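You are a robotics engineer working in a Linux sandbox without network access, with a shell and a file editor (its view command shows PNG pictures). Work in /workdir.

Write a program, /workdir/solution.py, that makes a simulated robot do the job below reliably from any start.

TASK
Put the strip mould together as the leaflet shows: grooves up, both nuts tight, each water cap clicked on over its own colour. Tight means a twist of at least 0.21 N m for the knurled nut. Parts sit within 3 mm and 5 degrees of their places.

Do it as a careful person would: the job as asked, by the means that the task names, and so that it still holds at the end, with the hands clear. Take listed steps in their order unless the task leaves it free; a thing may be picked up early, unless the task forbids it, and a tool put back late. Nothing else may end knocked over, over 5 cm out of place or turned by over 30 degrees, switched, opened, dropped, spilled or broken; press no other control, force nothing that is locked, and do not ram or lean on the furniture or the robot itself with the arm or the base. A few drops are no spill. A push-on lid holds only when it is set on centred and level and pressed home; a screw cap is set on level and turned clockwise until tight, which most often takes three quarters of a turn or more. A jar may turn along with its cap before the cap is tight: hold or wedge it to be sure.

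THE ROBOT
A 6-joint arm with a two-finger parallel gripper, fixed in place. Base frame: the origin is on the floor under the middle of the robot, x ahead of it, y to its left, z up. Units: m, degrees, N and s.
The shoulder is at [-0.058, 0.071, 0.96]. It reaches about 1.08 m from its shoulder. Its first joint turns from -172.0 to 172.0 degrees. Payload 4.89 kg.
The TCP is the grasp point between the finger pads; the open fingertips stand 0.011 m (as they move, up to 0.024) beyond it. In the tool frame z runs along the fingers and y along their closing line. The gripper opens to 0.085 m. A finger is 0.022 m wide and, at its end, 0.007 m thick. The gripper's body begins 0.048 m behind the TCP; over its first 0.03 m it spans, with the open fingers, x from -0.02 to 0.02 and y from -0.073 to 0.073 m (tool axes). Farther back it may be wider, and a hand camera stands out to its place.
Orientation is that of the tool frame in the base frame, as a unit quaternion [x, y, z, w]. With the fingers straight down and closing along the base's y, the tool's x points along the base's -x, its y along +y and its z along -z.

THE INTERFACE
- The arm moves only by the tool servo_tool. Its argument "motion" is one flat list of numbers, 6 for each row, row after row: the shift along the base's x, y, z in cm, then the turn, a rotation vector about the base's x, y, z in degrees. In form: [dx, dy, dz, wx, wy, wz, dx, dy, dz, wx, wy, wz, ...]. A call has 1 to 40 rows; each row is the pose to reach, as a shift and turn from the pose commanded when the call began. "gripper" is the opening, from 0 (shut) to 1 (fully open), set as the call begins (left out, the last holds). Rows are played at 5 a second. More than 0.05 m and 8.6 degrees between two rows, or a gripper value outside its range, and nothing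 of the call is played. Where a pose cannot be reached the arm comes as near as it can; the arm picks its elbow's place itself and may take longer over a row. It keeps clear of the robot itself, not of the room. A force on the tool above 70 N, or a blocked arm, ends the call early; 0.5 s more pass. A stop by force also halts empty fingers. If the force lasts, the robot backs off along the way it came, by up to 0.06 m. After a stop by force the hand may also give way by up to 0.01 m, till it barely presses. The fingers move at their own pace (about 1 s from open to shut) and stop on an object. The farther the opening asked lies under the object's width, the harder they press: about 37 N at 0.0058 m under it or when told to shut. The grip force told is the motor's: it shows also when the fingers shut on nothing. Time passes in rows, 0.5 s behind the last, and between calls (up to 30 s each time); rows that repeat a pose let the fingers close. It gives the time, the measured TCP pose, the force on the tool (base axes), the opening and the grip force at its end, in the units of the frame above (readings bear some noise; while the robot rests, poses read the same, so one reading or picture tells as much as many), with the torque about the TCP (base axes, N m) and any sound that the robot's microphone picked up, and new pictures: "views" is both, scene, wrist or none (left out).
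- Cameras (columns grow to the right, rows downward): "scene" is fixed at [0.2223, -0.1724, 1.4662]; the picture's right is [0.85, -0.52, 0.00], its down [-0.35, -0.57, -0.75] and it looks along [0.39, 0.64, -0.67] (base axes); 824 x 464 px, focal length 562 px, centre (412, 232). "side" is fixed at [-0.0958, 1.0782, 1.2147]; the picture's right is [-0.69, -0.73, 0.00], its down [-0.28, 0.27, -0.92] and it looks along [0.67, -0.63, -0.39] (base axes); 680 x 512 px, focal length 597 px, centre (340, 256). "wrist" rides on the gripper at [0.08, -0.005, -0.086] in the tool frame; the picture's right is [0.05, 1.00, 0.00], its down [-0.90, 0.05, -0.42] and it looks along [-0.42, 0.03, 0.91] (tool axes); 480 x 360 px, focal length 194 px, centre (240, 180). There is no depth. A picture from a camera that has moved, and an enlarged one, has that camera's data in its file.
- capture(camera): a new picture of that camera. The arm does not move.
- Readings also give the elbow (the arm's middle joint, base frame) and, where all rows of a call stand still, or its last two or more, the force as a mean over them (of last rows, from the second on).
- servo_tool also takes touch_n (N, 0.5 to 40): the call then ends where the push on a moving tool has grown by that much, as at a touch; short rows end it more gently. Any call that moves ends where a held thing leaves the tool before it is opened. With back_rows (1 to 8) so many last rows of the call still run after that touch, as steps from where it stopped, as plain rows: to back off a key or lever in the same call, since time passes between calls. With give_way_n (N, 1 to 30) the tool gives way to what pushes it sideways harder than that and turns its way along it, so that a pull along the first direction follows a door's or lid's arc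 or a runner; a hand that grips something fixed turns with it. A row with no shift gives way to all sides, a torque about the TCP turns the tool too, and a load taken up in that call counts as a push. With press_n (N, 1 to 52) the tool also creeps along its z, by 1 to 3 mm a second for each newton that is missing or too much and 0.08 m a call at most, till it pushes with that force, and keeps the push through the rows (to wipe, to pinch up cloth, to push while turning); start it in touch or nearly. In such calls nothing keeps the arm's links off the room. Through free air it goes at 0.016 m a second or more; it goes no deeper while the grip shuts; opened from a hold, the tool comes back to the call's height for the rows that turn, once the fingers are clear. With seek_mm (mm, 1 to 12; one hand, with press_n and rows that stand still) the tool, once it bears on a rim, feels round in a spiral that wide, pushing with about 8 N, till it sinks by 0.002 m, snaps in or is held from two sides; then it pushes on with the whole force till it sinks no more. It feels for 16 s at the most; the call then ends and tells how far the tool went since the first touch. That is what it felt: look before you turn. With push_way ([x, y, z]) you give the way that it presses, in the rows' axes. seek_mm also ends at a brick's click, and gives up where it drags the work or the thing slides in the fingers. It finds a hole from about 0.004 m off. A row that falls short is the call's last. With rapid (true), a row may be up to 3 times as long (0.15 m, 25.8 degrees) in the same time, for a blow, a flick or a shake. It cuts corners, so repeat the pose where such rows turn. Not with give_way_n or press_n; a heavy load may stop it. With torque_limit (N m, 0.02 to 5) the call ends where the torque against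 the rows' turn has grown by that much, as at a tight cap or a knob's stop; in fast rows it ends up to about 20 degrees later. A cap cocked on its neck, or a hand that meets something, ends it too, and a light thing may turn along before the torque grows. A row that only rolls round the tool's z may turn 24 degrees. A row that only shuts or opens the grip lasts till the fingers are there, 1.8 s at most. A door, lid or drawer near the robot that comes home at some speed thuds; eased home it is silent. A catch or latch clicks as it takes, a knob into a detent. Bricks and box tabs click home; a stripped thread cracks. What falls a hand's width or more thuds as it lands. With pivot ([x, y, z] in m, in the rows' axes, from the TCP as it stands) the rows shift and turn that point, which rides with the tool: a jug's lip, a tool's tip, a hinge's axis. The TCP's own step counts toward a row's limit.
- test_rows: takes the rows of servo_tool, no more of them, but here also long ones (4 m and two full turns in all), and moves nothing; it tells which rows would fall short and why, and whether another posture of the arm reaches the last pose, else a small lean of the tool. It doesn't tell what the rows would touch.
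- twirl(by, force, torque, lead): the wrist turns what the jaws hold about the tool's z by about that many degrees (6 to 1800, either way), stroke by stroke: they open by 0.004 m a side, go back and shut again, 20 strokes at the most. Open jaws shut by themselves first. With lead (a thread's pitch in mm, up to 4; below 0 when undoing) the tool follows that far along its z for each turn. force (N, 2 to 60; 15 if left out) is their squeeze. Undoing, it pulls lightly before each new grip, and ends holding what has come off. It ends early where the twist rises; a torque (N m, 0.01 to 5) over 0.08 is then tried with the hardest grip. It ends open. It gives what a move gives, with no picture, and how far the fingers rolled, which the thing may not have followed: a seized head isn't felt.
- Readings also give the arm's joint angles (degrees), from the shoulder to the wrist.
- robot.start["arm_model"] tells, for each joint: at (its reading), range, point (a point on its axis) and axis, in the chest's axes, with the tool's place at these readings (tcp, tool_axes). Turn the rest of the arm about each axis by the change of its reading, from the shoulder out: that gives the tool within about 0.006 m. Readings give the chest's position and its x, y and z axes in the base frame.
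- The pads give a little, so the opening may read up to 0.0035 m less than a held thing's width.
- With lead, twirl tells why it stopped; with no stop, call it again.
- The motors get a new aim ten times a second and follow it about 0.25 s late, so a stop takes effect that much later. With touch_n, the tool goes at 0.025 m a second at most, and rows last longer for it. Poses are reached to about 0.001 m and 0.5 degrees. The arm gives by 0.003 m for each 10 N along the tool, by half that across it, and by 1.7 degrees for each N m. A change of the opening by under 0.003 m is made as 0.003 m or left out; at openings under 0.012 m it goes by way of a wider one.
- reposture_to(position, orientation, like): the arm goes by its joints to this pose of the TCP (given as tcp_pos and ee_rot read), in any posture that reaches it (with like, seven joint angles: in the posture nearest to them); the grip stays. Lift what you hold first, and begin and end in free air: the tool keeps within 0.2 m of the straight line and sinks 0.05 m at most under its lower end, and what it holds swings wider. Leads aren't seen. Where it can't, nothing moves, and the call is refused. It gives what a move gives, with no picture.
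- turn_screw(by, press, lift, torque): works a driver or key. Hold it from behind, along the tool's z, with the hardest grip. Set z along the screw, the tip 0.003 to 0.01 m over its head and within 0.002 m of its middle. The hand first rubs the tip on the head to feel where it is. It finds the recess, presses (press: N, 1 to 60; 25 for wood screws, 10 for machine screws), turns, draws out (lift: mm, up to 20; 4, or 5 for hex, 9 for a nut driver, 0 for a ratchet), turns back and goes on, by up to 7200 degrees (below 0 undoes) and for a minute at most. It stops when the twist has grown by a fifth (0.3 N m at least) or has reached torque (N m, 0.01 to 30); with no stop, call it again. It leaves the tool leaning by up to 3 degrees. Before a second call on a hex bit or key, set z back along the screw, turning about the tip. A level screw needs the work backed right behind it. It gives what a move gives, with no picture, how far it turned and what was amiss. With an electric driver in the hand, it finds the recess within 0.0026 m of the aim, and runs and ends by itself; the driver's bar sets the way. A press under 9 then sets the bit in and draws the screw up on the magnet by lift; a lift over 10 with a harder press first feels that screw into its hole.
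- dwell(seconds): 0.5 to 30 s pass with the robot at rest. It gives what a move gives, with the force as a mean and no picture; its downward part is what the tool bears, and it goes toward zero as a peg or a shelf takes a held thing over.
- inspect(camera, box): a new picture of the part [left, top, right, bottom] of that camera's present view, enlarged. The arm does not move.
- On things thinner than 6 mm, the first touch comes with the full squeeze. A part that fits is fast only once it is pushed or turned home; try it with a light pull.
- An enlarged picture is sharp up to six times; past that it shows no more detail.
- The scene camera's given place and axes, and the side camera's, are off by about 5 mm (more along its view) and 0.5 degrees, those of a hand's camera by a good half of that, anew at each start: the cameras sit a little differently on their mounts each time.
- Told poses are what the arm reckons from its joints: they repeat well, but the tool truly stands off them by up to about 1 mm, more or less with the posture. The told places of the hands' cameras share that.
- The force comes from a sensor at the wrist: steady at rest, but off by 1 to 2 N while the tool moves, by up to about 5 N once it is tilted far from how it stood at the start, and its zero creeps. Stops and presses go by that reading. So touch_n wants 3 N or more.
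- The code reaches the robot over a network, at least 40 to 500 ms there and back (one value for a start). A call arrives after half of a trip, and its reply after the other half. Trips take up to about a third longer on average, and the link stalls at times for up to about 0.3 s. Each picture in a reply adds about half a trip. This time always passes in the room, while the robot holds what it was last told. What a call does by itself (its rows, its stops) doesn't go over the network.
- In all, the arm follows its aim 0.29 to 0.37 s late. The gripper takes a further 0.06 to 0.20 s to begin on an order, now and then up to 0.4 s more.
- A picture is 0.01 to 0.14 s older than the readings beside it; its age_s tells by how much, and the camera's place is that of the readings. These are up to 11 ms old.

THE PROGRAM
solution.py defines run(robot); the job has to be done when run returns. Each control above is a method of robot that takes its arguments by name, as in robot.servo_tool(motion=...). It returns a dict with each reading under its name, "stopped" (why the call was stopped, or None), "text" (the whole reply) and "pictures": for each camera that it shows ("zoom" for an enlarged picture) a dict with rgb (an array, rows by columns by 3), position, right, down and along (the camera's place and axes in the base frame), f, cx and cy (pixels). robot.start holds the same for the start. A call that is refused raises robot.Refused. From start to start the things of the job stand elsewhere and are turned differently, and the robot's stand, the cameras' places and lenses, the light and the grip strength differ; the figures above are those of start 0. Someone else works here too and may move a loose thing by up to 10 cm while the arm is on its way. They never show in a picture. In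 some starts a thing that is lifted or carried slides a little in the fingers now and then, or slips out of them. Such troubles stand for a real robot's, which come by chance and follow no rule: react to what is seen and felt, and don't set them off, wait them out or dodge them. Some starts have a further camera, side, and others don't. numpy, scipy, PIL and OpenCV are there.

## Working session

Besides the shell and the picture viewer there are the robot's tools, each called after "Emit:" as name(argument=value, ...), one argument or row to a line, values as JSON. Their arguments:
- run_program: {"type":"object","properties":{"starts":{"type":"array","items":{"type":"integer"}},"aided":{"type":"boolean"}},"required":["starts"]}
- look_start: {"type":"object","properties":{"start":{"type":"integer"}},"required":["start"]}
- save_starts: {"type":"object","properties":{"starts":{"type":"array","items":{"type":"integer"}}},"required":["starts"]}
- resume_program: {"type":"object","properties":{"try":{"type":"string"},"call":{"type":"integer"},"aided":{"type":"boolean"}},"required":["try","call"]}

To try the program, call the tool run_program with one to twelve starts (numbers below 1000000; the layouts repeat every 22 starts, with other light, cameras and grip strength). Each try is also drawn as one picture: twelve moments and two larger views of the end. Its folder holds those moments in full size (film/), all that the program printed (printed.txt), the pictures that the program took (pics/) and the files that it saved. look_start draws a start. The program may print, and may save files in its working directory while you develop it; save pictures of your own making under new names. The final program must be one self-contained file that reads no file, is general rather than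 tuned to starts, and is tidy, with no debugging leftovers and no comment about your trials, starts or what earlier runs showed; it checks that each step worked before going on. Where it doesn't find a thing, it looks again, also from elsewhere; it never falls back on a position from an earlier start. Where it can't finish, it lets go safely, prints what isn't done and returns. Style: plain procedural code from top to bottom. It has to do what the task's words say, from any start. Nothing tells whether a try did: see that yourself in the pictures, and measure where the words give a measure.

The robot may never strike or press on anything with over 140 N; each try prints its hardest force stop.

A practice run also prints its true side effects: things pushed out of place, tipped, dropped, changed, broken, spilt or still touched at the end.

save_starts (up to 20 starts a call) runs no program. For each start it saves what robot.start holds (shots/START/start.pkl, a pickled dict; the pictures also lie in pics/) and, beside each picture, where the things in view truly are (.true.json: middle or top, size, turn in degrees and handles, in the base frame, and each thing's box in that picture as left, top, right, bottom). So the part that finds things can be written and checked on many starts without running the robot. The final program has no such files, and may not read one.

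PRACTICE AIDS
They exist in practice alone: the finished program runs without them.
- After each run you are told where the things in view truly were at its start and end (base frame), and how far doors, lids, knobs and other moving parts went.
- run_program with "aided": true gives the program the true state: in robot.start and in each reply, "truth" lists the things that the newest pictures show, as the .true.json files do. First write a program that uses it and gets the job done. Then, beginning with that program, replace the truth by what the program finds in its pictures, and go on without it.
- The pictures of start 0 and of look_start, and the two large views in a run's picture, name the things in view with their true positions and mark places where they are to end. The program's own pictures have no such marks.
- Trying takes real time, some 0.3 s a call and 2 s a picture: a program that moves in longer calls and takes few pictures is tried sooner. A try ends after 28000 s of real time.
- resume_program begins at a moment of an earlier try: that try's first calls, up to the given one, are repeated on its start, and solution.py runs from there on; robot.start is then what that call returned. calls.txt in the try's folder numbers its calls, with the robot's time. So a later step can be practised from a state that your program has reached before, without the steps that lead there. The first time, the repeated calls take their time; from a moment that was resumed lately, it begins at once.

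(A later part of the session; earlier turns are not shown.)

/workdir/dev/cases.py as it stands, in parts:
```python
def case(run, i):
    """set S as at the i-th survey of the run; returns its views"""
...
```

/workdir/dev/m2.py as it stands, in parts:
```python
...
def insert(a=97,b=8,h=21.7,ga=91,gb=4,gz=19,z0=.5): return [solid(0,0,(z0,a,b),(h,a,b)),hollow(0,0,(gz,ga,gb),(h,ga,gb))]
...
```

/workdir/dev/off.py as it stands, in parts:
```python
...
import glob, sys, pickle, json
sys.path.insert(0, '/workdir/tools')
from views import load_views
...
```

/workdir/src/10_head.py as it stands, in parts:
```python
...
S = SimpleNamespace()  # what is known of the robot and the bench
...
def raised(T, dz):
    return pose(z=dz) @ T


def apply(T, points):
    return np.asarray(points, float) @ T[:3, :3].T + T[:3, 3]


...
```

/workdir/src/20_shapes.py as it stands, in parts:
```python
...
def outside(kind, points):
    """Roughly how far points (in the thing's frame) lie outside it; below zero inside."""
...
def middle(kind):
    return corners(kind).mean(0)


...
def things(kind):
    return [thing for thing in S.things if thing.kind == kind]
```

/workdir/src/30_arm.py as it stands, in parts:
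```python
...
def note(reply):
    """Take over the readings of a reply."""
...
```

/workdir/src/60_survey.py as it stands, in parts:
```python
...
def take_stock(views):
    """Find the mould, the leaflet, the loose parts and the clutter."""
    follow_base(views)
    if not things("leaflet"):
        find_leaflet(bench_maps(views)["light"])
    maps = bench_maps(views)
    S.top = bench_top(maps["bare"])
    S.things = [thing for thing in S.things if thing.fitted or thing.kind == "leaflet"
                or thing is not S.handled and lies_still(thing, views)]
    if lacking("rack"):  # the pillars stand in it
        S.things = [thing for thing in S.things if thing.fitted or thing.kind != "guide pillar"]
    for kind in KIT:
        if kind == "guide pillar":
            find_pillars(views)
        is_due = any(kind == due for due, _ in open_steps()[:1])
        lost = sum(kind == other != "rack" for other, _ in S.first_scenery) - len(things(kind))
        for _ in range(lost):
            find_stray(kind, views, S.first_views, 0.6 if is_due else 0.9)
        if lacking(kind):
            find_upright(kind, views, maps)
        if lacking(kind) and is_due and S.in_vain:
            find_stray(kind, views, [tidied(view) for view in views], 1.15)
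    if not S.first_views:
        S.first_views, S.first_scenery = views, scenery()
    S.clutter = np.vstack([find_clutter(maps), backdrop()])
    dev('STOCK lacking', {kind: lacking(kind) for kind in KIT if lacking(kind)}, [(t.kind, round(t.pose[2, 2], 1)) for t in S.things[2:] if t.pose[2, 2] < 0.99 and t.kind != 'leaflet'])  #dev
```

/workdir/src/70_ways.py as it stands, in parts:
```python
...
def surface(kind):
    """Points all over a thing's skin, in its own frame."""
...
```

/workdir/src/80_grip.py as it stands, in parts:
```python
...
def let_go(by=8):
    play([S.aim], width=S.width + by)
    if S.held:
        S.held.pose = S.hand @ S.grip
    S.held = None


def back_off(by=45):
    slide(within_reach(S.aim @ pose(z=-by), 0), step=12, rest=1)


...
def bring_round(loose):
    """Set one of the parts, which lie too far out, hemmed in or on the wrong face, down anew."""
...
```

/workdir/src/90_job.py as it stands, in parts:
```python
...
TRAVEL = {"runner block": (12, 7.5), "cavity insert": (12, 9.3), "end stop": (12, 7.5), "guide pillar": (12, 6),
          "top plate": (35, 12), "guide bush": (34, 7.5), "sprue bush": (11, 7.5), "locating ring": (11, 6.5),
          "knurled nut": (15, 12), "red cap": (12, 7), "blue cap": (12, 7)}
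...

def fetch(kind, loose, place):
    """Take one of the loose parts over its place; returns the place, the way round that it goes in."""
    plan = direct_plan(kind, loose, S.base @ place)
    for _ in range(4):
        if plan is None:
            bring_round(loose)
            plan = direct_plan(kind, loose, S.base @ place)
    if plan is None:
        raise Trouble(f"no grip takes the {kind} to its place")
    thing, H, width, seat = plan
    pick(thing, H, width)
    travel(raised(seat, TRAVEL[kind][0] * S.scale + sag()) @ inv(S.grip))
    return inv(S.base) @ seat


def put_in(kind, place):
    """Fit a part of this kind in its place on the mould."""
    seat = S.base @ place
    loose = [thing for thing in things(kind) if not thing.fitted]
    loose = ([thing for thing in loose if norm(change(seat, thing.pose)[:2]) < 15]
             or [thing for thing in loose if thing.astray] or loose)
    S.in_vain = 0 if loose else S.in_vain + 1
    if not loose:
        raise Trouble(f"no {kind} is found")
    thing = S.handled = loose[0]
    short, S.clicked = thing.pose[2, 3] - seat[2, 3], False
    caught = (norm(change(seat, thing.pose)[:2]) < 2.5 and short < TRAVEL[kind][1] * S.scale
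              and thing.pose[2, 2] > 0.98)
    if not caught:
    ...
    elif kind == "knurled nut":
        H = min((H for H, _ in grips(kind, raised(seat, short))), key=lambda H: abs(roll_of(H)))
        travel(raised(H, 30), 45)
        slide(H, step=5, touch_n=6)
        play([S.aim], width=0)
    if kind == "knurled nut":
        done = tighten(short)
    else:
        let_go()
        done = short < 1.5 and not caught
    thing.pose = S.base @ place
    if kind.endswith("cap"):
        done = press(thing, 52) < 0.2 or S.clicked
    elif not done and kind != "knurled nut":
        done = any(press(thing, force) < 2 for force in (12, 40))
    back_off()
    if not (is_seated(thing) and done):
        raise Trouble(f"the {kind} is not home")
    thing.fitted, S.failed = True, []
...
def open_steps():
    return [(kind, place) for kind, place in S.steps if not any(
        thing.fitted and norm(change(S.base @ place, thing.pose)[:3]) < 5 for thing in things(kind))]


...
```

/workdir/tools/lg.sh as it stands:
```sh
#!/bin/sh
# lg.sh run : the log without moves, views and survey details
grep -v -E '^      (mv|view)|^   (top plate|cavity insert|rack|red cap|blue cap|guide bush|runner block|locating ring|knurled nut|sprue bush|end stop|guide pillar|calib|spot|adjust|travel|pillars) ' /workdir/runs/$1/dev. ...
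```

```bash
cd /workdir && grep -H "STRAY" runs/03[3-8]*/dev.log | sed 's/runs\///; s/\/dev.log: *STRAY//; s/  */ /g' | awk '{print}' | sort -k5,5n | cut -c1-110 | head -150
```

```text
035_start108 guide pillar 0.794 -0.052 [ 389.2 -264. 1.6] [-0.25 0.95 0.19] False
035_start108 guide pillar 0.796 -0.051 [ 389.1 -263.9 1.6] [-0.23 0.95 0.19] False
034_start97 guide bush 0.297 -0.03 [219.3 67. 8.5] [-0.08 -1. -0.02] False
035_start108 guide pillar 0.837 0.039 [ 363.5 -286.1 -2.7] [0.27 0.96 0.11] False
035_start108 guide pillar 0.658 0.049 [ 411.3 -318.8 29.7] [-0. -0. 1.] True
035_start108 guide pillar 0.667 0.058 [ 411.6 -319.5 29.7] [-0. 0. 1.] True
035_start104 top plate 0.467 0.063 [-21.3 -44.7 25.8] [-0. 0.87 0.5 ] False
035_start108 guide pillar 0.699 0.096 [ 364.4 -285.9 6.3] [-0.95 0.31 0. ] True
035_start108 guide pillar 0.775 0.145 [ 363. -285. 6.3] [0.21 0.98 0. ] True
035_start104 top plate 0.375 0.2 [ 68.7 -26.4 36.9] [0. 0.71 0.7 ] False
035_start104 top plate 0.477 0.267 [ 32.2 -25.8 36.6] [-0. -0.71 0.7 ] False
034_start97 guide bush 0.194 0.293 [-128.4 4.8 37.7] [0.44 0.08 0.89] False
035_start104 top plate 0.579 0.293 [ 23.2 -26. 37.1] [0. 0.72 0.7 ] False
035_start104 top plate 0.2 0.294 [ 31.7 -26.2 36.9] [ 0. -0.72 0.7 ] False
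035_start107 guide pillar 0.737 0.375 [187.2 15.4 29.8] [0. 0. 1.] True
034_start90 knurled nut 0.812 0.402 [ -14. -263.8 14.9] [ 0.02 1. -0. ] True
034_start95 knurled nut 0.649 0.404 [ -16.4 -115.7 7.4] [ 0. -0. -1.] True
034_start99 guide bush 0.424 0.414 [163.6 -14.4 19.4] [ 0.37 -0.54 -0.75] False
035_start109 sprue bush 0.517 0.427 [ 370.8 -131.3 11. ] [-0. 0. 1.] True
034_start99 guide bush 0.415 0.429 [163.5 -14.4 19.6] [ 0.18 0.63 -0.75] False
034_start99 guide bush 0.409 0.431 [163.6 -14.4 19.5] [ 0.23 0.62 -0.75] False
034_start96 guide pillar 0.186 0.432 [211.8 45.6 47.3] [-0. 0. 1.] False
035_start111 guide pillar 0.326 0.437 [192.9 5.6 5.5] [-0.49 0.87 0. ] True
034_start99 guide bush 0.413 0.447 [163.3 -14. 19.6] [-0.51 0.42 -0.75] False
034_start99 guide bush 0.844 0.447 [322.3 11.3 9.7] [ 0. -0. -1.] True
037_start119 knurled nut 0.685 0.448 [ 291.4 -191.9 7.3] [-0. 0. -1.] True
034_start92 guide pillar 0.326 0.452 [191.4 2.6 29.1] [0. 0. 1.] True
035_start102 locating ring 0.635 0.452 [-13.6 78.2 13. ] [-0.34 0.35 0.87] False
034_start101 guide bush 0.1 0.479 [ 273.1 -270.2 10.1] [0. 0. 1.] True
034_start98 locating ring 0.711 0.479 [302.1 -45. 4.4] [-0. -0. 1.] True
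038_start129 cavity insert 0.777 0.479 [-185.9 -92.6 101.4] [ 1. -0. 0.] True
034_start96 runner block 0.859 0.481 [ 126.6 -224.2 11.5] [-0. 0. 1.] True
034_start97 guide bush 0.199 0.488 [132.6 -0.7 42.3] [-0.03 -0.01 1. ] False
035_start107 runner block 0.803 0.488 [ -1.6 -21. 20.4] [0. 0. 1.] False
035_start107 cavity insert 0.875 0.49 [-262. -176.2 11.8] [-0. 0. 1.] True
035_start105 knurled nut 0.787 0.491 [138.8 -92. 7.1] [ 0. -0. -1.] True
035_start105 knurled nut 0.797 0.492 [138.9 -92.4 7.1] [ 0. -0. -1.] True
035_start111 knurled nut 0.801 0.496 [108.1 -84.3 6.7] [-0. -0. -1.] True
034_start98 runner block 0.922 0.498 [ 6.3 -56.1 15.2] [-0.01 -1. -0.03] False
035_start106 knurled nut 0.791 0.498 [ 58.3 -119.5 7.1] [-0. 0.01 -1. ] False
035_start105 knurled nut 0.788 0.5 [138.7 -92.3 7.1] [-0. -0. -1.] True
034_start96 blue cap 0.869 0.502 [202. -78.4 9.7] [-0. -0.01 1. ] False
034_start90 guide bush 0.1 0.503 [396.5 -51.5 9.7] [0. 0. 1.] False
035_start103 guide bush 0.856 0.503 [ 13.3 -170. 11.9] [-1. -0.05 -0.01] True
035_start111 knurled nut 0.799 0.504 [108.3 -83.8 6.7] [ 0. 0. -1.] True
037_start119 knurled nut 0.532 0.506 [ 265.5 -175.8 7.3] [0. 0. 1.] True
035_start110 locating ring 0.592 0.508 [ 80.1 -84.6 8.8] [ 0.22 -0.08 0.97] False
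035_start105 guide bush 0.753 0.51 [254.2 12.4 10. ] [ 0. -0. 1.] True
038_start128 runner block 0.897 0.51 [-322.6 -104.5 7.4] [ 0. 1. -0.] True
035_start105 guide bush 0.735 0.511 [255. 8. 10.5] [-0. -0. 1.] False
035_start105 knurled nut 0.79 0.512 [138.5 -92.3 7.1] [-0. 0. -1.] True
035_start111 knurled nut 0.8 0.515 [108.1 -84.1 6.7] [-0. -0. -1.] True
038_start129 cavity insert 0.769 0.516 [-186.3 -92.6 101.4] [-1. 0. 0.] True
035_start110 top plate 0.803 0.517 [ 10.3 -137.5 6.3] [-0. -0. 1.] True
035_start110 blue cap 0.914 0.518 [ -40. -158.7 8. ] [-0.38 0.92 0. ] True
034_start96 locating ring 0.1 0.519 [358.9 -21.6 4.9] [ 0. -0.01 1. ] False
038_start129 cavity insert 0.774 0.519 [-186.2 -92.5 101.4] [-1. -0. -0.] True
033_start84 end stop 0.327 0.524 [-115.7 0.2 19.9] [0. 0.01 1. ] False
035_start107 guide bush 0.846 0.524 [347.1 -66.9 10.7] [ 0. -0. 1.] True
035_start107 top plate 0.778 0.524 [ 24.2 -145.2 6.6] [-0. 0. 1.] True
035_start108 end stop 0.453 0.525 [-179.2 -58.9 7.3] [0. 1. 0.] True
038_start130 locating ring 0.296 0.525 [11.4 -3.9 48.4] [ 0.01 -0.02 1. ] False
038_start130 locating ring 0.291 0.526 [11.1 -3.8 48. ] [-0.01 0.01 1. ] False
033_start84 end stop 0.586 0.528 [ 21. -64.7 20. ] [ 0. -0. 1.] False
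035_start105 guide pillar 0.382 0.53 [240.7 -19.3 5.8] [0.34 0.94 0. ] True
035_start111 knurled nut 0.805 0.531 [108.1 -84.3 6.7] [ 0. 0. -1.] True
037_start119 knurled nut 0.603 0.531 [ 279. -155.1 7.3] [-0. -0. 1.] True
034_start94 guide pillar 0.341 0.532 [157.8 -12.2 27.3] [-0. 0. 1.] True
035_start113 guide bush 0.877 0.534 [ 285.1 -121.5 9.3] [-0. -0. -1.] True
035_start111 guide pillar 0.325 0.537 [192.5 5.5 5.5] [-0.43 0.9 0. ] True
034_start92 guide bush 0.759 0.538 [-193.3 -105.9 9.6] [ 0. -0. -1.] True
034_start97 runner block 0.881 0.538 [-258.1 -93.1 7.1] [0. 1. 0.] True
035_start110 red cap 0.911 0.54 [ -31.9 -111.8 7.9] [-0.81 0.58 0. ] True
038_start130 locating ring 0.296 0.54 [ 9.7 -3.4 48.2] [-0.01 0. 1. ] False
034_start97 guide bush 0.193 0.541 [-131.1 0.7 42. ] [ 0. -0.01 1. ] False
034_start101 blue cap 0.882 0.542 [-34.1 -78.8 8.9] [-0. 0. 1.] True
034_start94 top plate 0.1 0.542 [ -12.6 -156.2 6.1] [0. 0. 1.] True
035_start110 blue cap 0.918 0.542 [ -50.7 -148.6 8. ] [-0.96 0.28 -0. ] True
035_start112 guide bush 0.908 0.542 [-121.8 -200. 9. ] [-0.01 -0.01 -1. ] False
035_start112 guide bush 0.904 0.545 [-121.8 -200. 9.6] [-0. 0. -1.] True
038_start129 cavity insert 0.874 0.545 [-182.1 -64.7 7.9] [-0. 1. 0.01] False
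038_start130 locating ring 0.301 0.546 [ 9.5 -3.2 48.1] [0.03 0. 1. ] False
038_start136 knurled nut 0.865 0.552 [241.4 111.6 7.4] [0. 0. 1.] True
035_start112 guide pillar 0.276 0.553 [-33.1 -78.3 28.5] [-0. -0. 1.] False
037_start116 knurled nut 0.808 0.553 [-297.6 168.5 6.7] [-0. 0.03 1. ] False
034_start97 end stop 0.857 0.556 [-141.1 -115.7 18.5] [0.32 0.27 0.91] False
038_start128 top plate 0.828 0.558 [ 20.1 -142.1 6.7] [-0. 0. 1.] True
034_start101 runner block 0.902 0.559 [ 17.2 -95. 6.9] [-0. 1. 0.] True
034_start100 end stop 0.1 0.56 [-421.6 -101.9 10.6] [0. 0. 1.] True
034_start100 top plate 0.763 0.56 [ 15.2 -111.5 5.7] [-0. 0. 1.] False
035_start103 top plate 0.792 0.561 [ -2.6 -107.7 6.4] [ 0. -0. 1.] True
034_start90 end stop 0.673 0.563 [-196. -219.2 11.2] [0. 0. 1.] True
034_start95 blue cap 0.745 0.563 [245. -50.8 10. ] [-0. 0. 1.] False
038_start128 top plate 0.827 0.563 [ 20.7 -143.9 6.7] [ 0. -0. 1.] True
035_start105 guide pillar 0.378 0.564 [241.3 -19.4 5.8] [-0.86 0.5 0. ] True
035_start111 guide pillar 0.75 0.564 [169.7 25.6 26.3] [-0. -0. 1.] True
034_start92 guide bush 0.899 0.566 [-138.9 -119.1 9.6] [-0. 0. -1.] True
034_start92 sprue bush 0.1 0.566 [ 334.7 -142.2 11.7] [0. 0. 1.] True
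034_start95 sprue bush 0.422 0.566 [ 11.9 -77. 12.7] [-0.37 0.06 0.93] False
035_start113 guide bush 0.886 0.568 [ 285.1 -121.3 9.3] [ 0. 0. -1.] True
037_start116 knurled nut 0.801 0.568 [-297.8 168.2 6.9] [-0. -0. 1.] True
035_start113 guide bush 0.879 0.569 [ 285.2 -121.5 9.3] [-0. 0. -1.] True
035_start105 cavity insert 0.519 0.571 [-215.9 -143.5 11. ] [-0. -0. 1.] True
038_start128 top plate 0.811 0.572 [ 20.6 -144.2 6.7] [ 0. -0. 1.] True
035_start103 guide pillar 0.304 0.573 [-30.3 -42.4 36.4] [ 0. -0. 1.] False
035_start111 cavity insert 0.752 0.573 [-11.3 27.4 25.9] [ 0. -1. -0.01] False
038_start136 top plate 0.769 0.573 [ 25.3 -132.8 6.5] [0. 0. 1.] True
035_start110 blue cap 0.916 0.574 [ -40.9 -174.4 7.7] [-0.26 -0.97 -0.01] False
035_start102 top plate 0.831 0.575 [ 5.2 -166.9 6.3] [ 0. -0. 1.] True
035_start113 guide bush 0.875 0.576 [ 285.2 -121.6 9.3] [-0. 0. -1.] True
034_start93 runner block 0.862 0.577 [-121.8 -86.2 11.4] [0. 0. 1.] True
035_start109 red cap 0.883 0.577 [ 194. -128.2 8.6] [ 0. -0. -1.] True
038_start128 top plate 0.822 0.578 [ 20.7 -142.2 6.7] [ 0. -0. 1.] True
034_start98 blue cap 0.889 0.581 [ 148. -129.6 9.3] [-0. 0. -1.] True
038_start130 sprue bush 0.2 0.582 [ 9.7 -3.7 56.1] [-0.55 0.3 0.78] False
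035_start110 knurled nut 0.827 0.583 [-244.1 -9.4 7.6] [ 0.03 -0. 1. ] False
034_start94 knurled nut 0.826 0.584 [-349. 98.2 6.9] [-0. 0. 1.] True
035_start105 top plate 0.802 0.585 [ -11.5 -175.2 6.2] [ 0. -0. 1.] True
034_start96 red cap 0.874 0.589 [-23.5 -65.1 17.7] [-0. -0. 1.] False
035_start102 knurled nut 0.796 0.589 [266.7 203.9 7.2] [-0. -0. 1.] True
035_start112 end stop 0.759 0.59 [-196.7 -221.6 10.6] [-0.01 -0. 1. ] False
034_start95 cavity insert 0.078 0.591 [-271.3 12.2 11.5] [ 0. -0. 1.] True
034_start90 cavity insert 0.843 0.595 [-256.5 -59. 11.5] [-0. -0. 1.] True
035_start109 end stop 0.718 0.595 [-191.4 -7.7 6.7] [ 0.01 -1. 0. ] True
035_start112 guide bush 0.905 0.596 [-121.8 -200.2 9.3] [-0. 0. -1.] False
035_start111 locating ring 0.742 0.597 [-231.5 21.7 4.5] [ 0.01 -0.01 1. ] False
035_start108 end stop 0.697 0.598 [ 329.8 -141.5 11.5] [-0. -0. 1.] True
034_start101 end stop 0.428 0.599 [ 251.5 -111.2 6.9] [ 0. -1. -0.] True
035_start111 cavity insert 0.89 0.6 [-202.9 -11. 7.4] [ 0. 1. -0.] True
035_start109 locating ring 0.336 0.602 [ 28.1 -19.7 44.4] [ 0. -0.02 1. ] False
034_start91 guide pillar 0.513 0.603 [194.2 -38.2 17.8] [-0.77 -0.42 0.48] False
038_start130 end stop 0.831 0.604 [-226.5 35.1 11.5] [-0. 0. 1.] True
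034_start91 locating ring 0.707 0.605 [ 196.1 -132.5 4.2] [-0. 0. 1.] True
035_start105 cavity insert 0.444 0.606 [-243.8 -86.6 11.8] [0. 0. 1.] False
038_start130 sprue bush 0.361 0.606 [ 9.3 -3.5 55.9] [-0.59 -0.2 0.78] False
035_start104 cavity insert 0.812 0.609 [-148. -71.8 17.8] [-0.09 -0.99 0.08] False
038_start130 sprue bush 0.2 0.609 [10.9 -4.1 56. ] [-0.55 0.31 0.78] False
035_start105 locating ring 0.827 0.611 [287.4 38.9 4.6] [-0. 0. 1.] False
038_start133 cavity insert 0.862 0.611 [-252.2 -7.7 10.4] [-0. 0. 1.] True
035_start112 guide bush 0.907 0.615 [-121.6 -200.1 9.2] [ 0. -0. -1.] False
035_start113 end stop 0.832 0.615 [-403.5 18.9 7. ] [ 0. 1. -0.] True
035_start110 cavity insert 0.85 0.617 [-206.6 -120.3 11.2] [-0. 0. 1.] True
034_start95 cavity insert 0.808 0.619 [-243.5 -41.5 11.5] [-0. 0. 1.] True
035_start102 end stop 0.831 0.62 [-161.2 -78.6 6.9] [-0. 1. -0.] True
035_start102 guide pillar 0.28 0.622 [150.8 0.1 21.3] [0.64 0.45 0.63] False
035_start109 knurled nut 0.389 0.622 [ 82.7 -10.2 47.5] [0.01 0.02 1. ] False
035_start110 cavity insert 0.889 0.625 [-168.7 -155. 11.2] [-0. -0. 1.] True
038_start130 sprue bush 0.378 0.628 [11.1 -4. 56.4] [-0.56 0.3 0.77] False
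035_start108 cavity insert 0.774 0.636 [-164.9 -13. 30.6] [-0.19 0.03 0.98] False
034_start94 cavity insert 0.86 0.638 [-170.5 -80. 10.8] [0. 0. 1.] True
```

```bash
cd /workdir && python3 - <<'EOF'
import sys
sys.path.insert(0,'/workdir/tools'); from ed import *
sub('60_survey.py', '0.6 if is_due else 0.9', '0.6 if is_due else 0.75')
sub('90_job.py', '''def fetch(kind, loose, place):''', '''def clear_seat(kind, seat):
    """Where a part of another kind lies in the way to the seat, set aside what lies there, the topmost first."""
    way = np.vstack([apply(raised(seat, z), surface(kind)) for z in (0, 15, 30)])
    there = [thing for thing in S.things if thing.kind in TRAVEL and (thing.kind == "locating ring" or not thing.fitted)
             and outside(thing.kind, apply(inv(thing.pose), way)).min() < 5]
    if any(thing.kind != kind for thing in there):
        for thing in sorted(there, key=lambda thing: -apply(thing.pose, middle(thing.kind))[2]):
            thing.fitted = False
            bring_round([thing])


def fetch(kind, loose, place):''')
sub('90_job.py', '''    seat = S.base @ place
    loose = [thing for thing in things(kind) if not thing.fitted]
''', '''    seat = S.base @ place
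    clear_seat(kind, seat)
    loose = [thing for thing in things(kind) if not thing.fitted]
''')
sub('90_job.py', '''        let_go()
        back_off()
''', '''        let_go()
    back_off()
''')
EOF
cat dev/e14.py; cat build.sh final.sh; grep -n "" runs/038_start130/calls.txt | sed -n '1,3p'; grep -n -E "TROUBLE|view" runs/038_start130/dev.log | grep -A9 "has left"; sed -n '/has left its place/,/follow base/p' runs/038_start130/dev.log | cut -c1-150
```

```text
exec(open('/workdir/dev/cases.py').read())
def begin(robot):
    clock = robot.start['clock']
    run_, n, lost, more = min([(249.5, ('029_start82', 2, 'cavity insert', 1)), (315.2, ('029_start84', 3, 'end stop', 2)), (361.5, ('029_start87', 2, 'cavity insert', 1))], key=lambda c: abs(c[0] - clock))[1]
    case(run_, 0)
    d, sh = pickle.load(open('/workdir/runs/' + run_ + '/stock.pkl', 'rb'))
    keep = S.first_views, S.first_scenery
    S.__dict__.update(d); S.first_views, S.first_scenery = keep
    S.robot, S.handled, S.in_vain, S.held, S.failed = robot, None, 0, None, []
    for t in S.things: t.astray = False
    assume_fitted(n, lost); S.steps = S.steps[:n + more]
    note(robot.start); S.aim = S.hand.copy(); S.skins = {}
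    robot.start['pictures']['wrist'] = {'rgb': S.lens.rgb}
#!/bin/sh
# build.sh [extra dev file]
cd /workdir && (cat src/[1-9]0*.py; echo; echo; cat dev/devhooks.py $1) > solution.py && python3 -m py_compile solution.py
#!/bin/sh
cd /workdir && cat src/[1-9]0*.py | grep -v '#dev$' | python3 -c "
import sys, re
sys.stdout.write(re.sub(r'\n{4,}', '\n\n\n', sys.stdin.read()).rstrip() + '\n')" > solution.py && python3 -m py_compile solution.py
1:1 0.2 s inspect
2:2 0.9 s inspect
3:3 1.6 s inspect
750:TROUBLE the locating ring has left its place
757:      view 141 (1080, 1440) f 513 real 2164
759:      view 142 (1080, 1440) f 513 real 2171
761:      view 143 (1080, 1440) f 513 real 2178
763:      view 144 (1080, 1440) f 513 real 2184
765:      view 145 (1080, 1440) f 513 real 2191
767:      view 146 (1080, 1440) f 513 real 2197
769:      view 147 (1080, 1440) f 513 real 2204
780:      view 148 (360, 480) f 684 real 2274
783:      view 149 (360, 480) f 855 real 2277
TROUBLE the locating ring has left its place
      mv t=1353 n=5 {} p [ -0.2 -39.9 150.1] err [-0.14  0.06  0.1  -0.22  0.11  0.05] F [-0.7  0.5  0.1] T [-0.12 -0.08  0.  ] w 84.7 g 0
      mv t=1355 n=4 {} p [ -0.1 -39.9 179.6] err [-0.04  0.05 -0.41 -0.21  0.1   0.05] F [-0.5  0.6 -0.2] T [-0.13 -0.04 -0.01] w 84.7 g 0
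   travel height 150.0 stops 1 1
      mv t=1358 n=9 {} p [ -2.4 -71.  199.5] err [-0.22  0.11 -0.5  -0.2   0.1   0.05] F [-0.8 -0.  -0.3] T [-0.04 -0.09  0.  ] w 84.7 g 0
      mv t=1360 n=4 {'gripper': 1.0} p [ -2.3 -71.  280.2] err [-0.11  0.11  0.2  -0.19  0.09  0.05] F [-0.7  0.3 -0.2] T [-0.07 -0.09  0.  ] w 84.7 g
      mv t=1363 n=10 {} p [329.6  30.2 279.5] err [ 0.17 -0.07 -0.5   0.23 -0.23  0.14] F [-1.1  0.2  0. ] T [-0.07 -0.13 -0.02] w 84.7 g 0
      view 141 (1080, 1440) f 513 real 2164
      mv t=1370 n=6 {} p [ 329.4 -169.6  279.2] err [-0.13  0.12 -0.8   0.12 -0.23  0.03] F [-1.3  0.7  0. ] T [-0.14 -0.18  0.02] w 84.7 g 0
      view 142 (1080, 1440) f 513 real 2171
      mv t=1379 n=7 {} p [ 108.9 -169.9  279.9] err [-0.63 -0.07 -0.1   0.   -0.23  0.03] F [-0.8  0.2  0. ] T [-0.07 -0.09  0.  ] w 84.7 g 0
      view 143 (1080, 1440) f 513 real 2178
      mv t=1387 n=7 {} p [-111.2 -170.4  279.5] err [-0.73 -0.45 -0.5   0.23 -0.23 -0.2 ] F [-0.5  0.2 -0.3] T [-0.07 -0.05 -0.01] w 84.7 g 0
      view 144 (1080, 1440) f 513 real 2184
      mv t=1395 n=7 {} p [-331.1 -170.3  279.4] err [-0.63 -0.24 -0.6  -0.23  0.11  0.14] F [-0.5  0.3 -0.4] T [-0.09 -0.05 -0.01] w 84.7 g 0
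      view 145 (1080, 1440) f 513 real 2191
      mv t=1402 n=5 {} p [-265.9  -32.5  279.7] err [ 0.2   0.38 -0.3  -0.23  0.23  0.03] F [-1.   0.5 -0.5] T [-0.11 -0.13  0.01] w 84.7 g 0
      view 146 (1080, 1440) f 513 real 2197
      mv t=1411 n=8 {} p [ -0.4 -30.2 279.5] err [ 0.14 -0.35 -0.5   0.   -0.11  0.26] F [-0.9  0.3  0.1] T [-0.08 -0.12  0.  ] w 84.7 g 0
      view 147 (1080, 1440) f 513 real 2204
   follow base 0.685 [ 0.17  0.62  0.    0.    0.   -0.01]
```

```bash
cd /workdir && grep -E " 135[0-9]\.[0-9] s" runs/038_start130/calls.txt; sed -n '/has slipped/,/follow base/p' runs/038_start129/dev.log | cut -c1-100 | head -5; grep -E " (29[0-3]|1[5-6][0-9])\.[0-9] s servo" runs/038_start129/calls.txt
```

```text
624 1350.0 s inspect
625 1350.7 s inspect
626 1353.0 s servo_tool
627 1354.8 s servo_tool
628 1357.8 s servo_tool
629 1359.6 s servo_tool
TROUBLE the cavity insert has slipped out of the fingers
      mv t=143 n=5 {} p [-200.   -74.6  108.9] err [0. 0. 0. 0. 0. 0.] F [-1.   0.3  0.3] T [-0.03 -
      mv t=144 n=4 {} p [-198.7  -77.5  138.7] err [ 0.24 -0.09 -0.04  0.    0.    0.  ] F [-0.6  0.
   travel height 150.0 stops 1 1
      mv t=147 n=8 {} p [-187.1 -102.9  200.2] err [-0.21  0.35  0.25  0.    0.    0.  ] F [-0.7  0.
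152 152.2 s servo_tool
162 156.0 s servo_tool
172 159.9 s servo_tool
182 163.8 s servo_tool
192 167.3 s servo_tool
265 291.4 s servo_tool
```

```bash
cd /workdir && grep -E " 14[0-9]\.[0-9] s" runs/038_start129/calls.txt; cat > dev/e16.py <<'EOF'
exec(open('/workdir/dev/cases.py').read())
def begin(robot):
    clock = robot.start['clock']
    run_, i, steps = min([(1354.8, ('038_start130', 1, 18)), (144, ('038_start129', 1, 2)), (291.4, ('038_start129', 2, 2))], key=lambda c: abs(c[0] - clock))[1]
    case(run_, i)
    S.robot = robot; S.steps = S.steps[:steps]
    note(robot.start); S.aim = S.hand.copy(); S.skins = {}
    robot.start['pictures']['wrist'] = {'rgb': S.lens.rgb}
EOF
./build.sh dev/e16.py
```

```text
147 141.3 s servo_tool
148 143.0 s servo_tool
149 144.5 s servo_tool
150 146.9 s servo_tool
151 148.5 s servo_tool
```

Emit:
resume_program(
  try="038_start130",
  call=627,
)

```text
start 130: the program ran to its end; ended at 3315 s after 594 calls; force stops 0; side effects: none; picture: runs/039_start130/film.png
truly, at the start (base frame, m): mould base middle [0.669, 0.336, 0.777], turned -90.0 degrees; guide pillar middle [0.634, 0.127, 0.781], turned -52.0 degrees; cavity insert middle [0.439, 0.456, 0.759], turned -95.0 degrees; end stop middle [0.626, 0.532, 0.759], turned -92.0 degrees; guide bush middle [0.527, 0.055, 0.758], turned -49.0 degrees; guide pillar middle [0.681, 0.133, 0.781], turned -103.0 degrees; cavity insert middle [0.722, 0.64, 0.759], turned -167.0 degrees; end stop middle [0.536, -0.02, 0.759], turned -69.0 degrees; guide bush middle [0.438, 0.045, 0.758], turned 39.0 degrees; runner block middle [0.805, 0.033, 0.759], turned -72.0 degrees; top plate middle [0.542, 0.333, 0.753], turned -83.0 degrees; sprue bush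 middle [0.472, 0.286, 0.759], turned 77.0 degrees; locating ring middle [0.494, 0.13, 0.752], turned 102.0 degrees; knurled nut middle [0.474, 0.388, 0.755], turned 61.0 degrees; knurled nut middle [0.614, 0.043, 0.755], turned 74.0 degrees; blue water cap middle [0.489, 0.576, 0.757], turned -175.0 degrees
truly, at the end (base frame, m): mould base middle [0.665, 0.29, 0.777], turned -92.0 degrees; guide pillar middle [0.676, 0.154, 0.785], turned -84.0 degrees; cavity insert middle [0.701, 0.289, 0.767], turned -92.0 degrees; end stop middle [0.676, 0.176, 0.767], turned -92.0 degrees; guide bush middle [0.676, 0.154, 0.79], turned -107.0 degrees; guide pillar middle [0.686, 0.425, 0.785], turned -82.0 degrees; cavity insert middle [0.661, 0.29, 0.767], turned -92.0 degrees; end stop middle [0.685, 0.404, 0.767], turned 88.0 degrees; guide bush middle [0.686, 0.426, 0.79], turned 81.0 degrees; runner block middle [0.681, 0.29, 0.767], turned -92.0 degrees; top plate middle [0.681, 0.289, 0.785], turned -92.0 degrees; sprue bush middle [0.676, 0.28, 0.803], turned 103.0 degrees; locating ring middle [0.677, 0.279, 0.796], turned 73.0 degrees; knurled nut middle [0.683, 0.354, 0.799], turned -81.0 degrees; knurled nut middle [0.678, 0.225, 0.799], turned -37.0 degrees; blue water cap middle [0.62, 0.234, 0.776], turned 153.0 degrees
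Setback: the guide bush has slipped out of the fingers
Setback: the fingers met something
Setback: the fingers met something
Setback: the fingers met something
Setback: the guide bush has slipped out of the fingers
Not done: end stop, guide pillar, guide pillar, top plate, guide bush, guide bush, sprue bush, locating ring, knurled nut, knurled nut, blue cap, red cap, blue cap, red cap
```

```bash
cd /workdir && sed -i "s/('038_start130', 1, 18)/('038_start130', 2, 18)/" dev/e16.py && ./build.sh dev/e16.py && python3 - <<'EOF'
exec(open('dev/off.py').read()); exec(open('dev/cases.py').read())
for r, i in (('038_start130', 2), ('038_start129', 1), ('038_start129', 2)):
    v = case(r, i); print(r, v[0].n, len(open_steps()))
EOF
tools/lg.sh 039_start130 | grep -v "^ still\|^ lump" | head -60
```

```text
038_start130 141 2
038_start129 25 17
038_start129 39 17
 follow base 0.36 [-0.2 -0.08 0. 0. 0. -0.04]
 STRAY red cap 0.52 0.504 [115.5 -58.1 28.8] [0. 0. 1.] False
 STRAY red cap 0.496 0.513 [-57.2 -58.5 28.5] [ 0. -0. 1.] False
 STRAY blue cap 0.602 0.478 [ 57.8 -58.3 28.5] [ 0.01 -0. 1. ] False
 STRAY blue cap 0.669 0.501 [-115. -58.6 28.6] [-0.01 -0. 1. ] False
 STRAY guide bush 0.571 0.326 [136.3 0.4 43.1] [ 0.01 -0.02 1. ] False
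 STRAY guide bush 0.569 0.285 [-136. -0. 43.1] [0.02 0.03 1. ] False
 STRAY locating ring 0.525 0.19 [112.6 -31.9 38. ] [-0.54 -0.83 0.09] False
 STRAY locating ring 0.537 0.116 [-58.5 1.1 66.7] [-0.71 -0.52 0.48] False
 STRAY knurled nut 0.526 0.477 [-64.7 0.2 51.4] [ 0.03 -0.01 1. ] False
 STRAY knurled nut 0.584 0.136 [117.2 -19. 29.6] [ 0.43 -0.77 0.48] False
 STRAY knurled nut 0.453 0.273 [-127. -38.4 37.7] [-0.94 -0.23 0.24] False
 STRAY sprue bush 0.479 0.429 [11.3 -4. 56.1] [-0.63 0.04 0.77] False
 STRAY end stop 0.528 0.244 [126.1 -17. 35.9] [ 0.15 -0.99 -0.04] False
 pillar -45 0.156
 pillar 0 0.164
 pillar 45 0.175
 STRAY guide pillar 0.484 0.231 [-127.5 -33.2 36.4] [-0.55 0.71 0.44] False
 STRAY guide pillar 0.454 0.187 [55.9 4.7 54.5] [-0.15 -0.74 0.66] False
 STRAY guide pillar 0.484 0.237 [-127.7 -33.5 37. ] [-0.55 0.71 0.43] False
 STRAY guide pillar 0.454 0.194 [55.9 4.7 55. ] [-0.16 -0.74 0.65] False
 STOCK lacking {'top plate': 1, 'locating ring': 1, 'knurled nut': 1, 'guide pillar': 2} [('sprue bush', (0.8)), ('end stop', (-0.0))]
===== end stop [114. 0.]
 bring guide bush awkward_grips False 1.191 None 4 -120.7 [136. 1.] [ 135. -111.] [ 0. -0. 1.] [-0. -0. 1.]
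 there guide bush 0.469 [ 0.05 -0.03 0. 0. 0. 0. ]
 there guide bush 0.344 [-0.1 0.18 0. 0. 0. 0. ]
 grip -0.6 [ 0.57 -0.22 -0.28 0. 0. 0. ]
TROUBLE the guide bush has slipped out of the fingers
 follow base 0.352 [-1.69 -0.83 0. 0. 0. -0.58]
 STRAY red cap 0.78 0.574 [115.4 -58.1 28.6] [ 0.01 -0. 1. ] False
 STRAY blue cap 0.661 0.479 [ 57.9 -58.2 28.5] [-0.01 0. 1. ] False
 STRAY guide bush 0.602 0.332 [136.4 0.6 43.2] [-0. 0.01 1. ] False
 STRAY locating ring 0.583 0.364 [11.3 -3.5 48.1] [ 0.01 -0. 1. ] False
 STRAY knurled nut 0.693 0.523 [65.1 0.4 51.3] [-0.01 0.04 1. ] False
 STRAY end stop 0.608 0.268 [ 99.5 -16.8 36.5] [-0. 1. -0.07] False
 pillar -45 0.167
 pillar 0 0.161
 pillar 45 0.174
 STOCK lacking {'top plate': 1, 'sprue bush': 1, 'guide pillar': 2} [('end stop', (-0.1))]
===== end stop [114. 0.]
 bring guide bush awkward_grips False 0.795 None 4 81.286 [137. 1.] [ 135. -108.] [-0. 0. 1.] [-0. -0. 1.]
 there guide bush 0.533 [ 0.02 -0.02 0. 0. 0. 0. ]
TROUBLE the fingers met something
 follow base 0.353 [ 0.09 -0.08 0. 0. 0. 0.01]
 STRAY guide bush 0.6 0.351 [136.3 0.5 43. ] [0.01 0.02 1. ] False
 STRAY end stop 0.623 0.291 [100.9 -17.6 36.3] [-0. 1. 0.03] False
 pillar -45 0.159
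 pillar 0 0.163
 pillar 45 0.161
 STOCK lacking {'top plate': 1, 'sprue bush': 1, 'guide pillar': 2} [('end stop', (0.0))]
===== end stop [114. 0.]
 bring guide bush awkward_grips False 1.094 None 4 88.259 [136. 1.] [ 135. -108.] [0. 0. 1.] [-0. -0. 1.]
 there guide bush 0.516 [-0.12 -0.05 0. 0. 0. 0. ]
TROUBLE the fingers met something
 follow base 0.358 [0. 0.07 0. 0. 0. 0.01]
 STRAY guide bush 0.594 0.359 [136.4 0.5 43.1] [0.01 0. 1. ] False
 pillar -45 0.153
 pillar 0 0.163
 pillar 45 0.171
 STRAY guide pillar 0.631 0.163 [102.7 0.5 37. ] [-0.69 -0.72 0. ] False
```

Emit:
resume_program(
  try="038_start130",
  call=627,
)

```text
start 130: the program ran to its end; ended at 1831 s after 238 calls; force stops 0; side effects: none; picture: runs/040_start130/film.png
truly, at the start (base frame, m): mould base middle [0.669, 0.336, 0.777], turned -90.0 degrees; guide pillar middle [0.634, 0.127, 0.781], turned -52.0 degrees; cavity insert middle [0.439, 0.456, 0.759], turned -95.0 degrees; end stop middle [0.626, 0.532, 0.759], turned -92.0 degrees; guide bush middle [0.527, 0.055, 0.758], turned -49.0 degrees; guide pillar middle [0.681, 0.133, 0.781], turned -103.0 degrees; cavity insert middle [0.722, 0.64, 0.759], turned -167.0 degrees; end stop middle [0.536, -0.02, 0.759], turned -69.0 degrees; guide bush middle [0.438, 0.045, 0.758], turned 39.0 degrees; runner block middle [0.805, 0.033, 0.759], turned -72.0 degrees; top plate middle [0.542, 0.333, 0.753], turned -83.0 degrees; sprue bush middle [0.472, 0.286, 0.759], turned 77.0 degrees; locating ring middle [0.494, 0.13, 0.752], turned 102.0 degrees; knurled nut middle [0.474, 0.388, 0.755], turned 61.0 degrees; knurled nut middle [0.614, 0.043, 0.755], turned 74.0 degrees; blue water cap middle [0.489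, 0.576, 0.757], turned -175.0 degrees
truly, at the end (base frame, m): mould base middle [0.669, 0.336, 0.777], turned -90.0 degrees; guide pillar middle [0.684, 0.2, 0.785], turned -59.0 degrees; end stop middle [0.684, 0.222, 0.767], turned -90.0 degrees; guide bush middle [0.684, 0.2, 0.79], turned -34.0 degrees; guide pillar middle [0.685, 0.472, 0.785], turned -81.0 degrees; cavity insert middle [0.665, 0.336, 0.767], turned -90.0 degrees; guide bush middle [0.685, 0.472, 0.79], turned 83.0 degrees; top plate middle [0.684, 0.336, 0.785], turned -90.0 degrees; sprue bush middle [0.685, 0.336, 0.791], turned 125.0 degrees; locating ring middle [0.685, 0.336, 0.796], turned 90.0 degrees; knurled nut middle [0.685, 0.401, 0.799], turned -79.0 degrees; knurled nut middle [0.684, 0.271, 0.799], turned -35.0 degrees; blue water cap middle [0.626, 0.279, 0.776], turned 155.0 degrees; red water cap middle [0.626, 0.394, 0.776], turned -114.0 degrees; blue water cap middle [0.626, 0.451, 0.776], turned -114.0 degrees; red water cap middle [0.625, 0.221, 0.776], turned -137.0 degrees
Setback: no sprue bush is found
The mould is put together.
```

Emit:
resume_program(
  try="038_start129",
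  call=149,
)

```text
start 129: the program ran to its end; ended at 352 s after 168 calls; force stops 0; side effects: none; picture: runs/041_start129/film.png
truly, at the start (base frame, m): mould base middle [0.701, 0.49, 0.774], turned -97.0 degrees; guide pillar middle [0.726, 0.218, 0.778], turned 157.0 degrees; cavity insert middle [0.668, 0.696, 0.755], turned 16.0 degrees; end stop middle [0.674, 0.834, 0.755], turned 75.0 degrees; guide bush middle [0.515, 0.697, 0.754], turned -5.0 degrees; guide pillar middle [0.772, 0.206, 0.778], turned -168.0 degrees; cavity insert middle [0.575, 0.831, 0.755], turned -114.0 degrees; end stop middle [0.544, 0.171, 0.755], turned -62.0 degrees; guide bush middle [0.611, 0.154, 0.754], turned 12.0 degrees; runner block middle [0.49, 0.532, 0.755], turned 91.0 degrees; top plate middle [0.57, 0.481, 0.75], turned -87.0 degrees; sprue bush middle [0.588, 0.291, 0.755], turned 169.0 degrees; locating ring middle [0.844, 0.122, 0.748], turned -51.0 degrees; knurled nut middle [0.835, 0.237, 0.752], turned 176.0 degrees; knurled nut middle [0.668, 0.167, 0.752], turned 111.0 degrees; blue water cap middle [0.679, 0.1, 0.753], turned 19.0 degrees
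truly, at the end (base frame, m): mould base middle [0.701, 0.49, 0.774], turned -97.0 degrees; guide pillar middle [0.726, 0.218, 0.778], turned 157.0 degrees; cavity insert middle [0.737, 0.487, 0.764], turned 83.0 degrees; end stop middle [0.674, 0.834, 0.755], turned 75.0 degrees; guide bush middle [0.515, 0.697, 0.754], turned -5.0 degrees; guide pillar middle [0.772, 0.206, 0.778], turned -168.0 degrees; cavity insert middle [0.575, 0.831, 0.755], turned -114.0 degrees; end stop middle [0.544, 0.171, 0.755], turned -62.0 degrees; guide bush middle [0.611, 0.154, 0.754], turned 12.0 degrees; runner block middle [0.717, 0.489, 0.764], turned 83.0 degrees; top plate middle [0.57, 0.481, 0.75], turned -87.0 degrees; sprue bush middle [0.588, 0.291, 0.755], turned 169.0 degrees; locating ring middle [0.844, 0.122, 0.748], turned -51.0 degrees; knurled nut middle [0.835, 0.237, 0.752], turned 176.0 degrees; knurled nut middle [0.668, 0.167, 0.752], turned 111.0 degrees; blue water cap middle [0.679, 0.1, 0.753], turned 19.0 degrees
The mould is put together.
```

Emit:
resume_program(
  try="038_start129",
  call=265,
)

```text
start 129: the program ran to its end; ended at 490 s after 163 calls; force stops 0; side effects: none; picture: runs/042_start129/film.png
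truly, at the start (base frame, m): mould base middle [0.701, 0.49, 0.774], turned -97.0 degrees; guide pillar middle [0.726, 0.218, 0.778], turned 157.0 degrees; cavity insert middle [0.668, 0.696, 0.755], turned 16.0 degrees; end stop middle [0.674, 0.834, 0.755], turned 75.0 degrees; guide bush middle [0.515, 0.697, 0.754], turned -5.0 degrees; guide pillar middle [0.772, 0.206, 0.778], turned -168.0 degrees; cavity insert middle [0.575, 0.831, 0.755], turned -114.0 degrees; end stop middle [0.544, 0.171, 0.755], turned -62.0 degrees; guide bush middle [0.611, 0.154, 0.754], turned 12.0 degrees; runner block middle [0.49, 0.532, 0.755], turned 91.0 degrees; top plate middle [0.57, 0.481, 0.75], turned -87.0 degrees; sprue bush middle [0.588, 0.291, 0.755], turned 169.0 degrees; locating ring middle [0.844, 0.122, 0.748], turned -51.0 degrees; knurled nut middle [0.835, 0.237, 0.752], turned 176.0 degrees; knurled nut middle [0.668, 0.167, 0.752], turned 111.0 degrees; blue water cap middle [0.679, 0.1, 0.753], turned 19.0 degrees
truly, at the end (base frame, m): mould base middle [0.701, 0.49, 0.774], turned -97.0 degrees; guide pillar middle [0.726, 0.218, 0.778], turned 157.0 degrees; cavity insert middle [0.737, 0.486, 0.764], turned 83.0 degrees; end stop middle [0.674, 0.834, 0.755], turned 75.0 degrees; guide bush middle [0.515, 0.697, 0.754], turned -5.0 degrees; guide pillar middle [0.772, 0.206, 0.778], turned -168.0 degrees; cavity insert middle [0.575, 0.831, 0.755], turned -114.0 degrees; end stop middle [0.544, 0.171, 0.755], turned -62.0 degrees; guide bush middle [0.611, 0.154, 0.754], turned 12.0 degrees; runner block middle [0.717, 0.489, 0.764], turned 83.0 degrees; top plate middle [0.57, 0.481, 0.75], turned -87.0 degrees; sprue bush middle [0.588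, 0.291, 0.755], turned 169.0 degrees; locating ring middle [0.844, 0.122, 0.748], turned -51.0 degrees; knurled nut middle [0.835, 0.237, 0.752], turned 176.0 degrees; knurled nut middle [0.668, 0.167, 0.752], turned 111.0 degrees; blue water cap middle [0.679, 0.1, 0.753], turned 19.0 degrees
The mould is put together.
```

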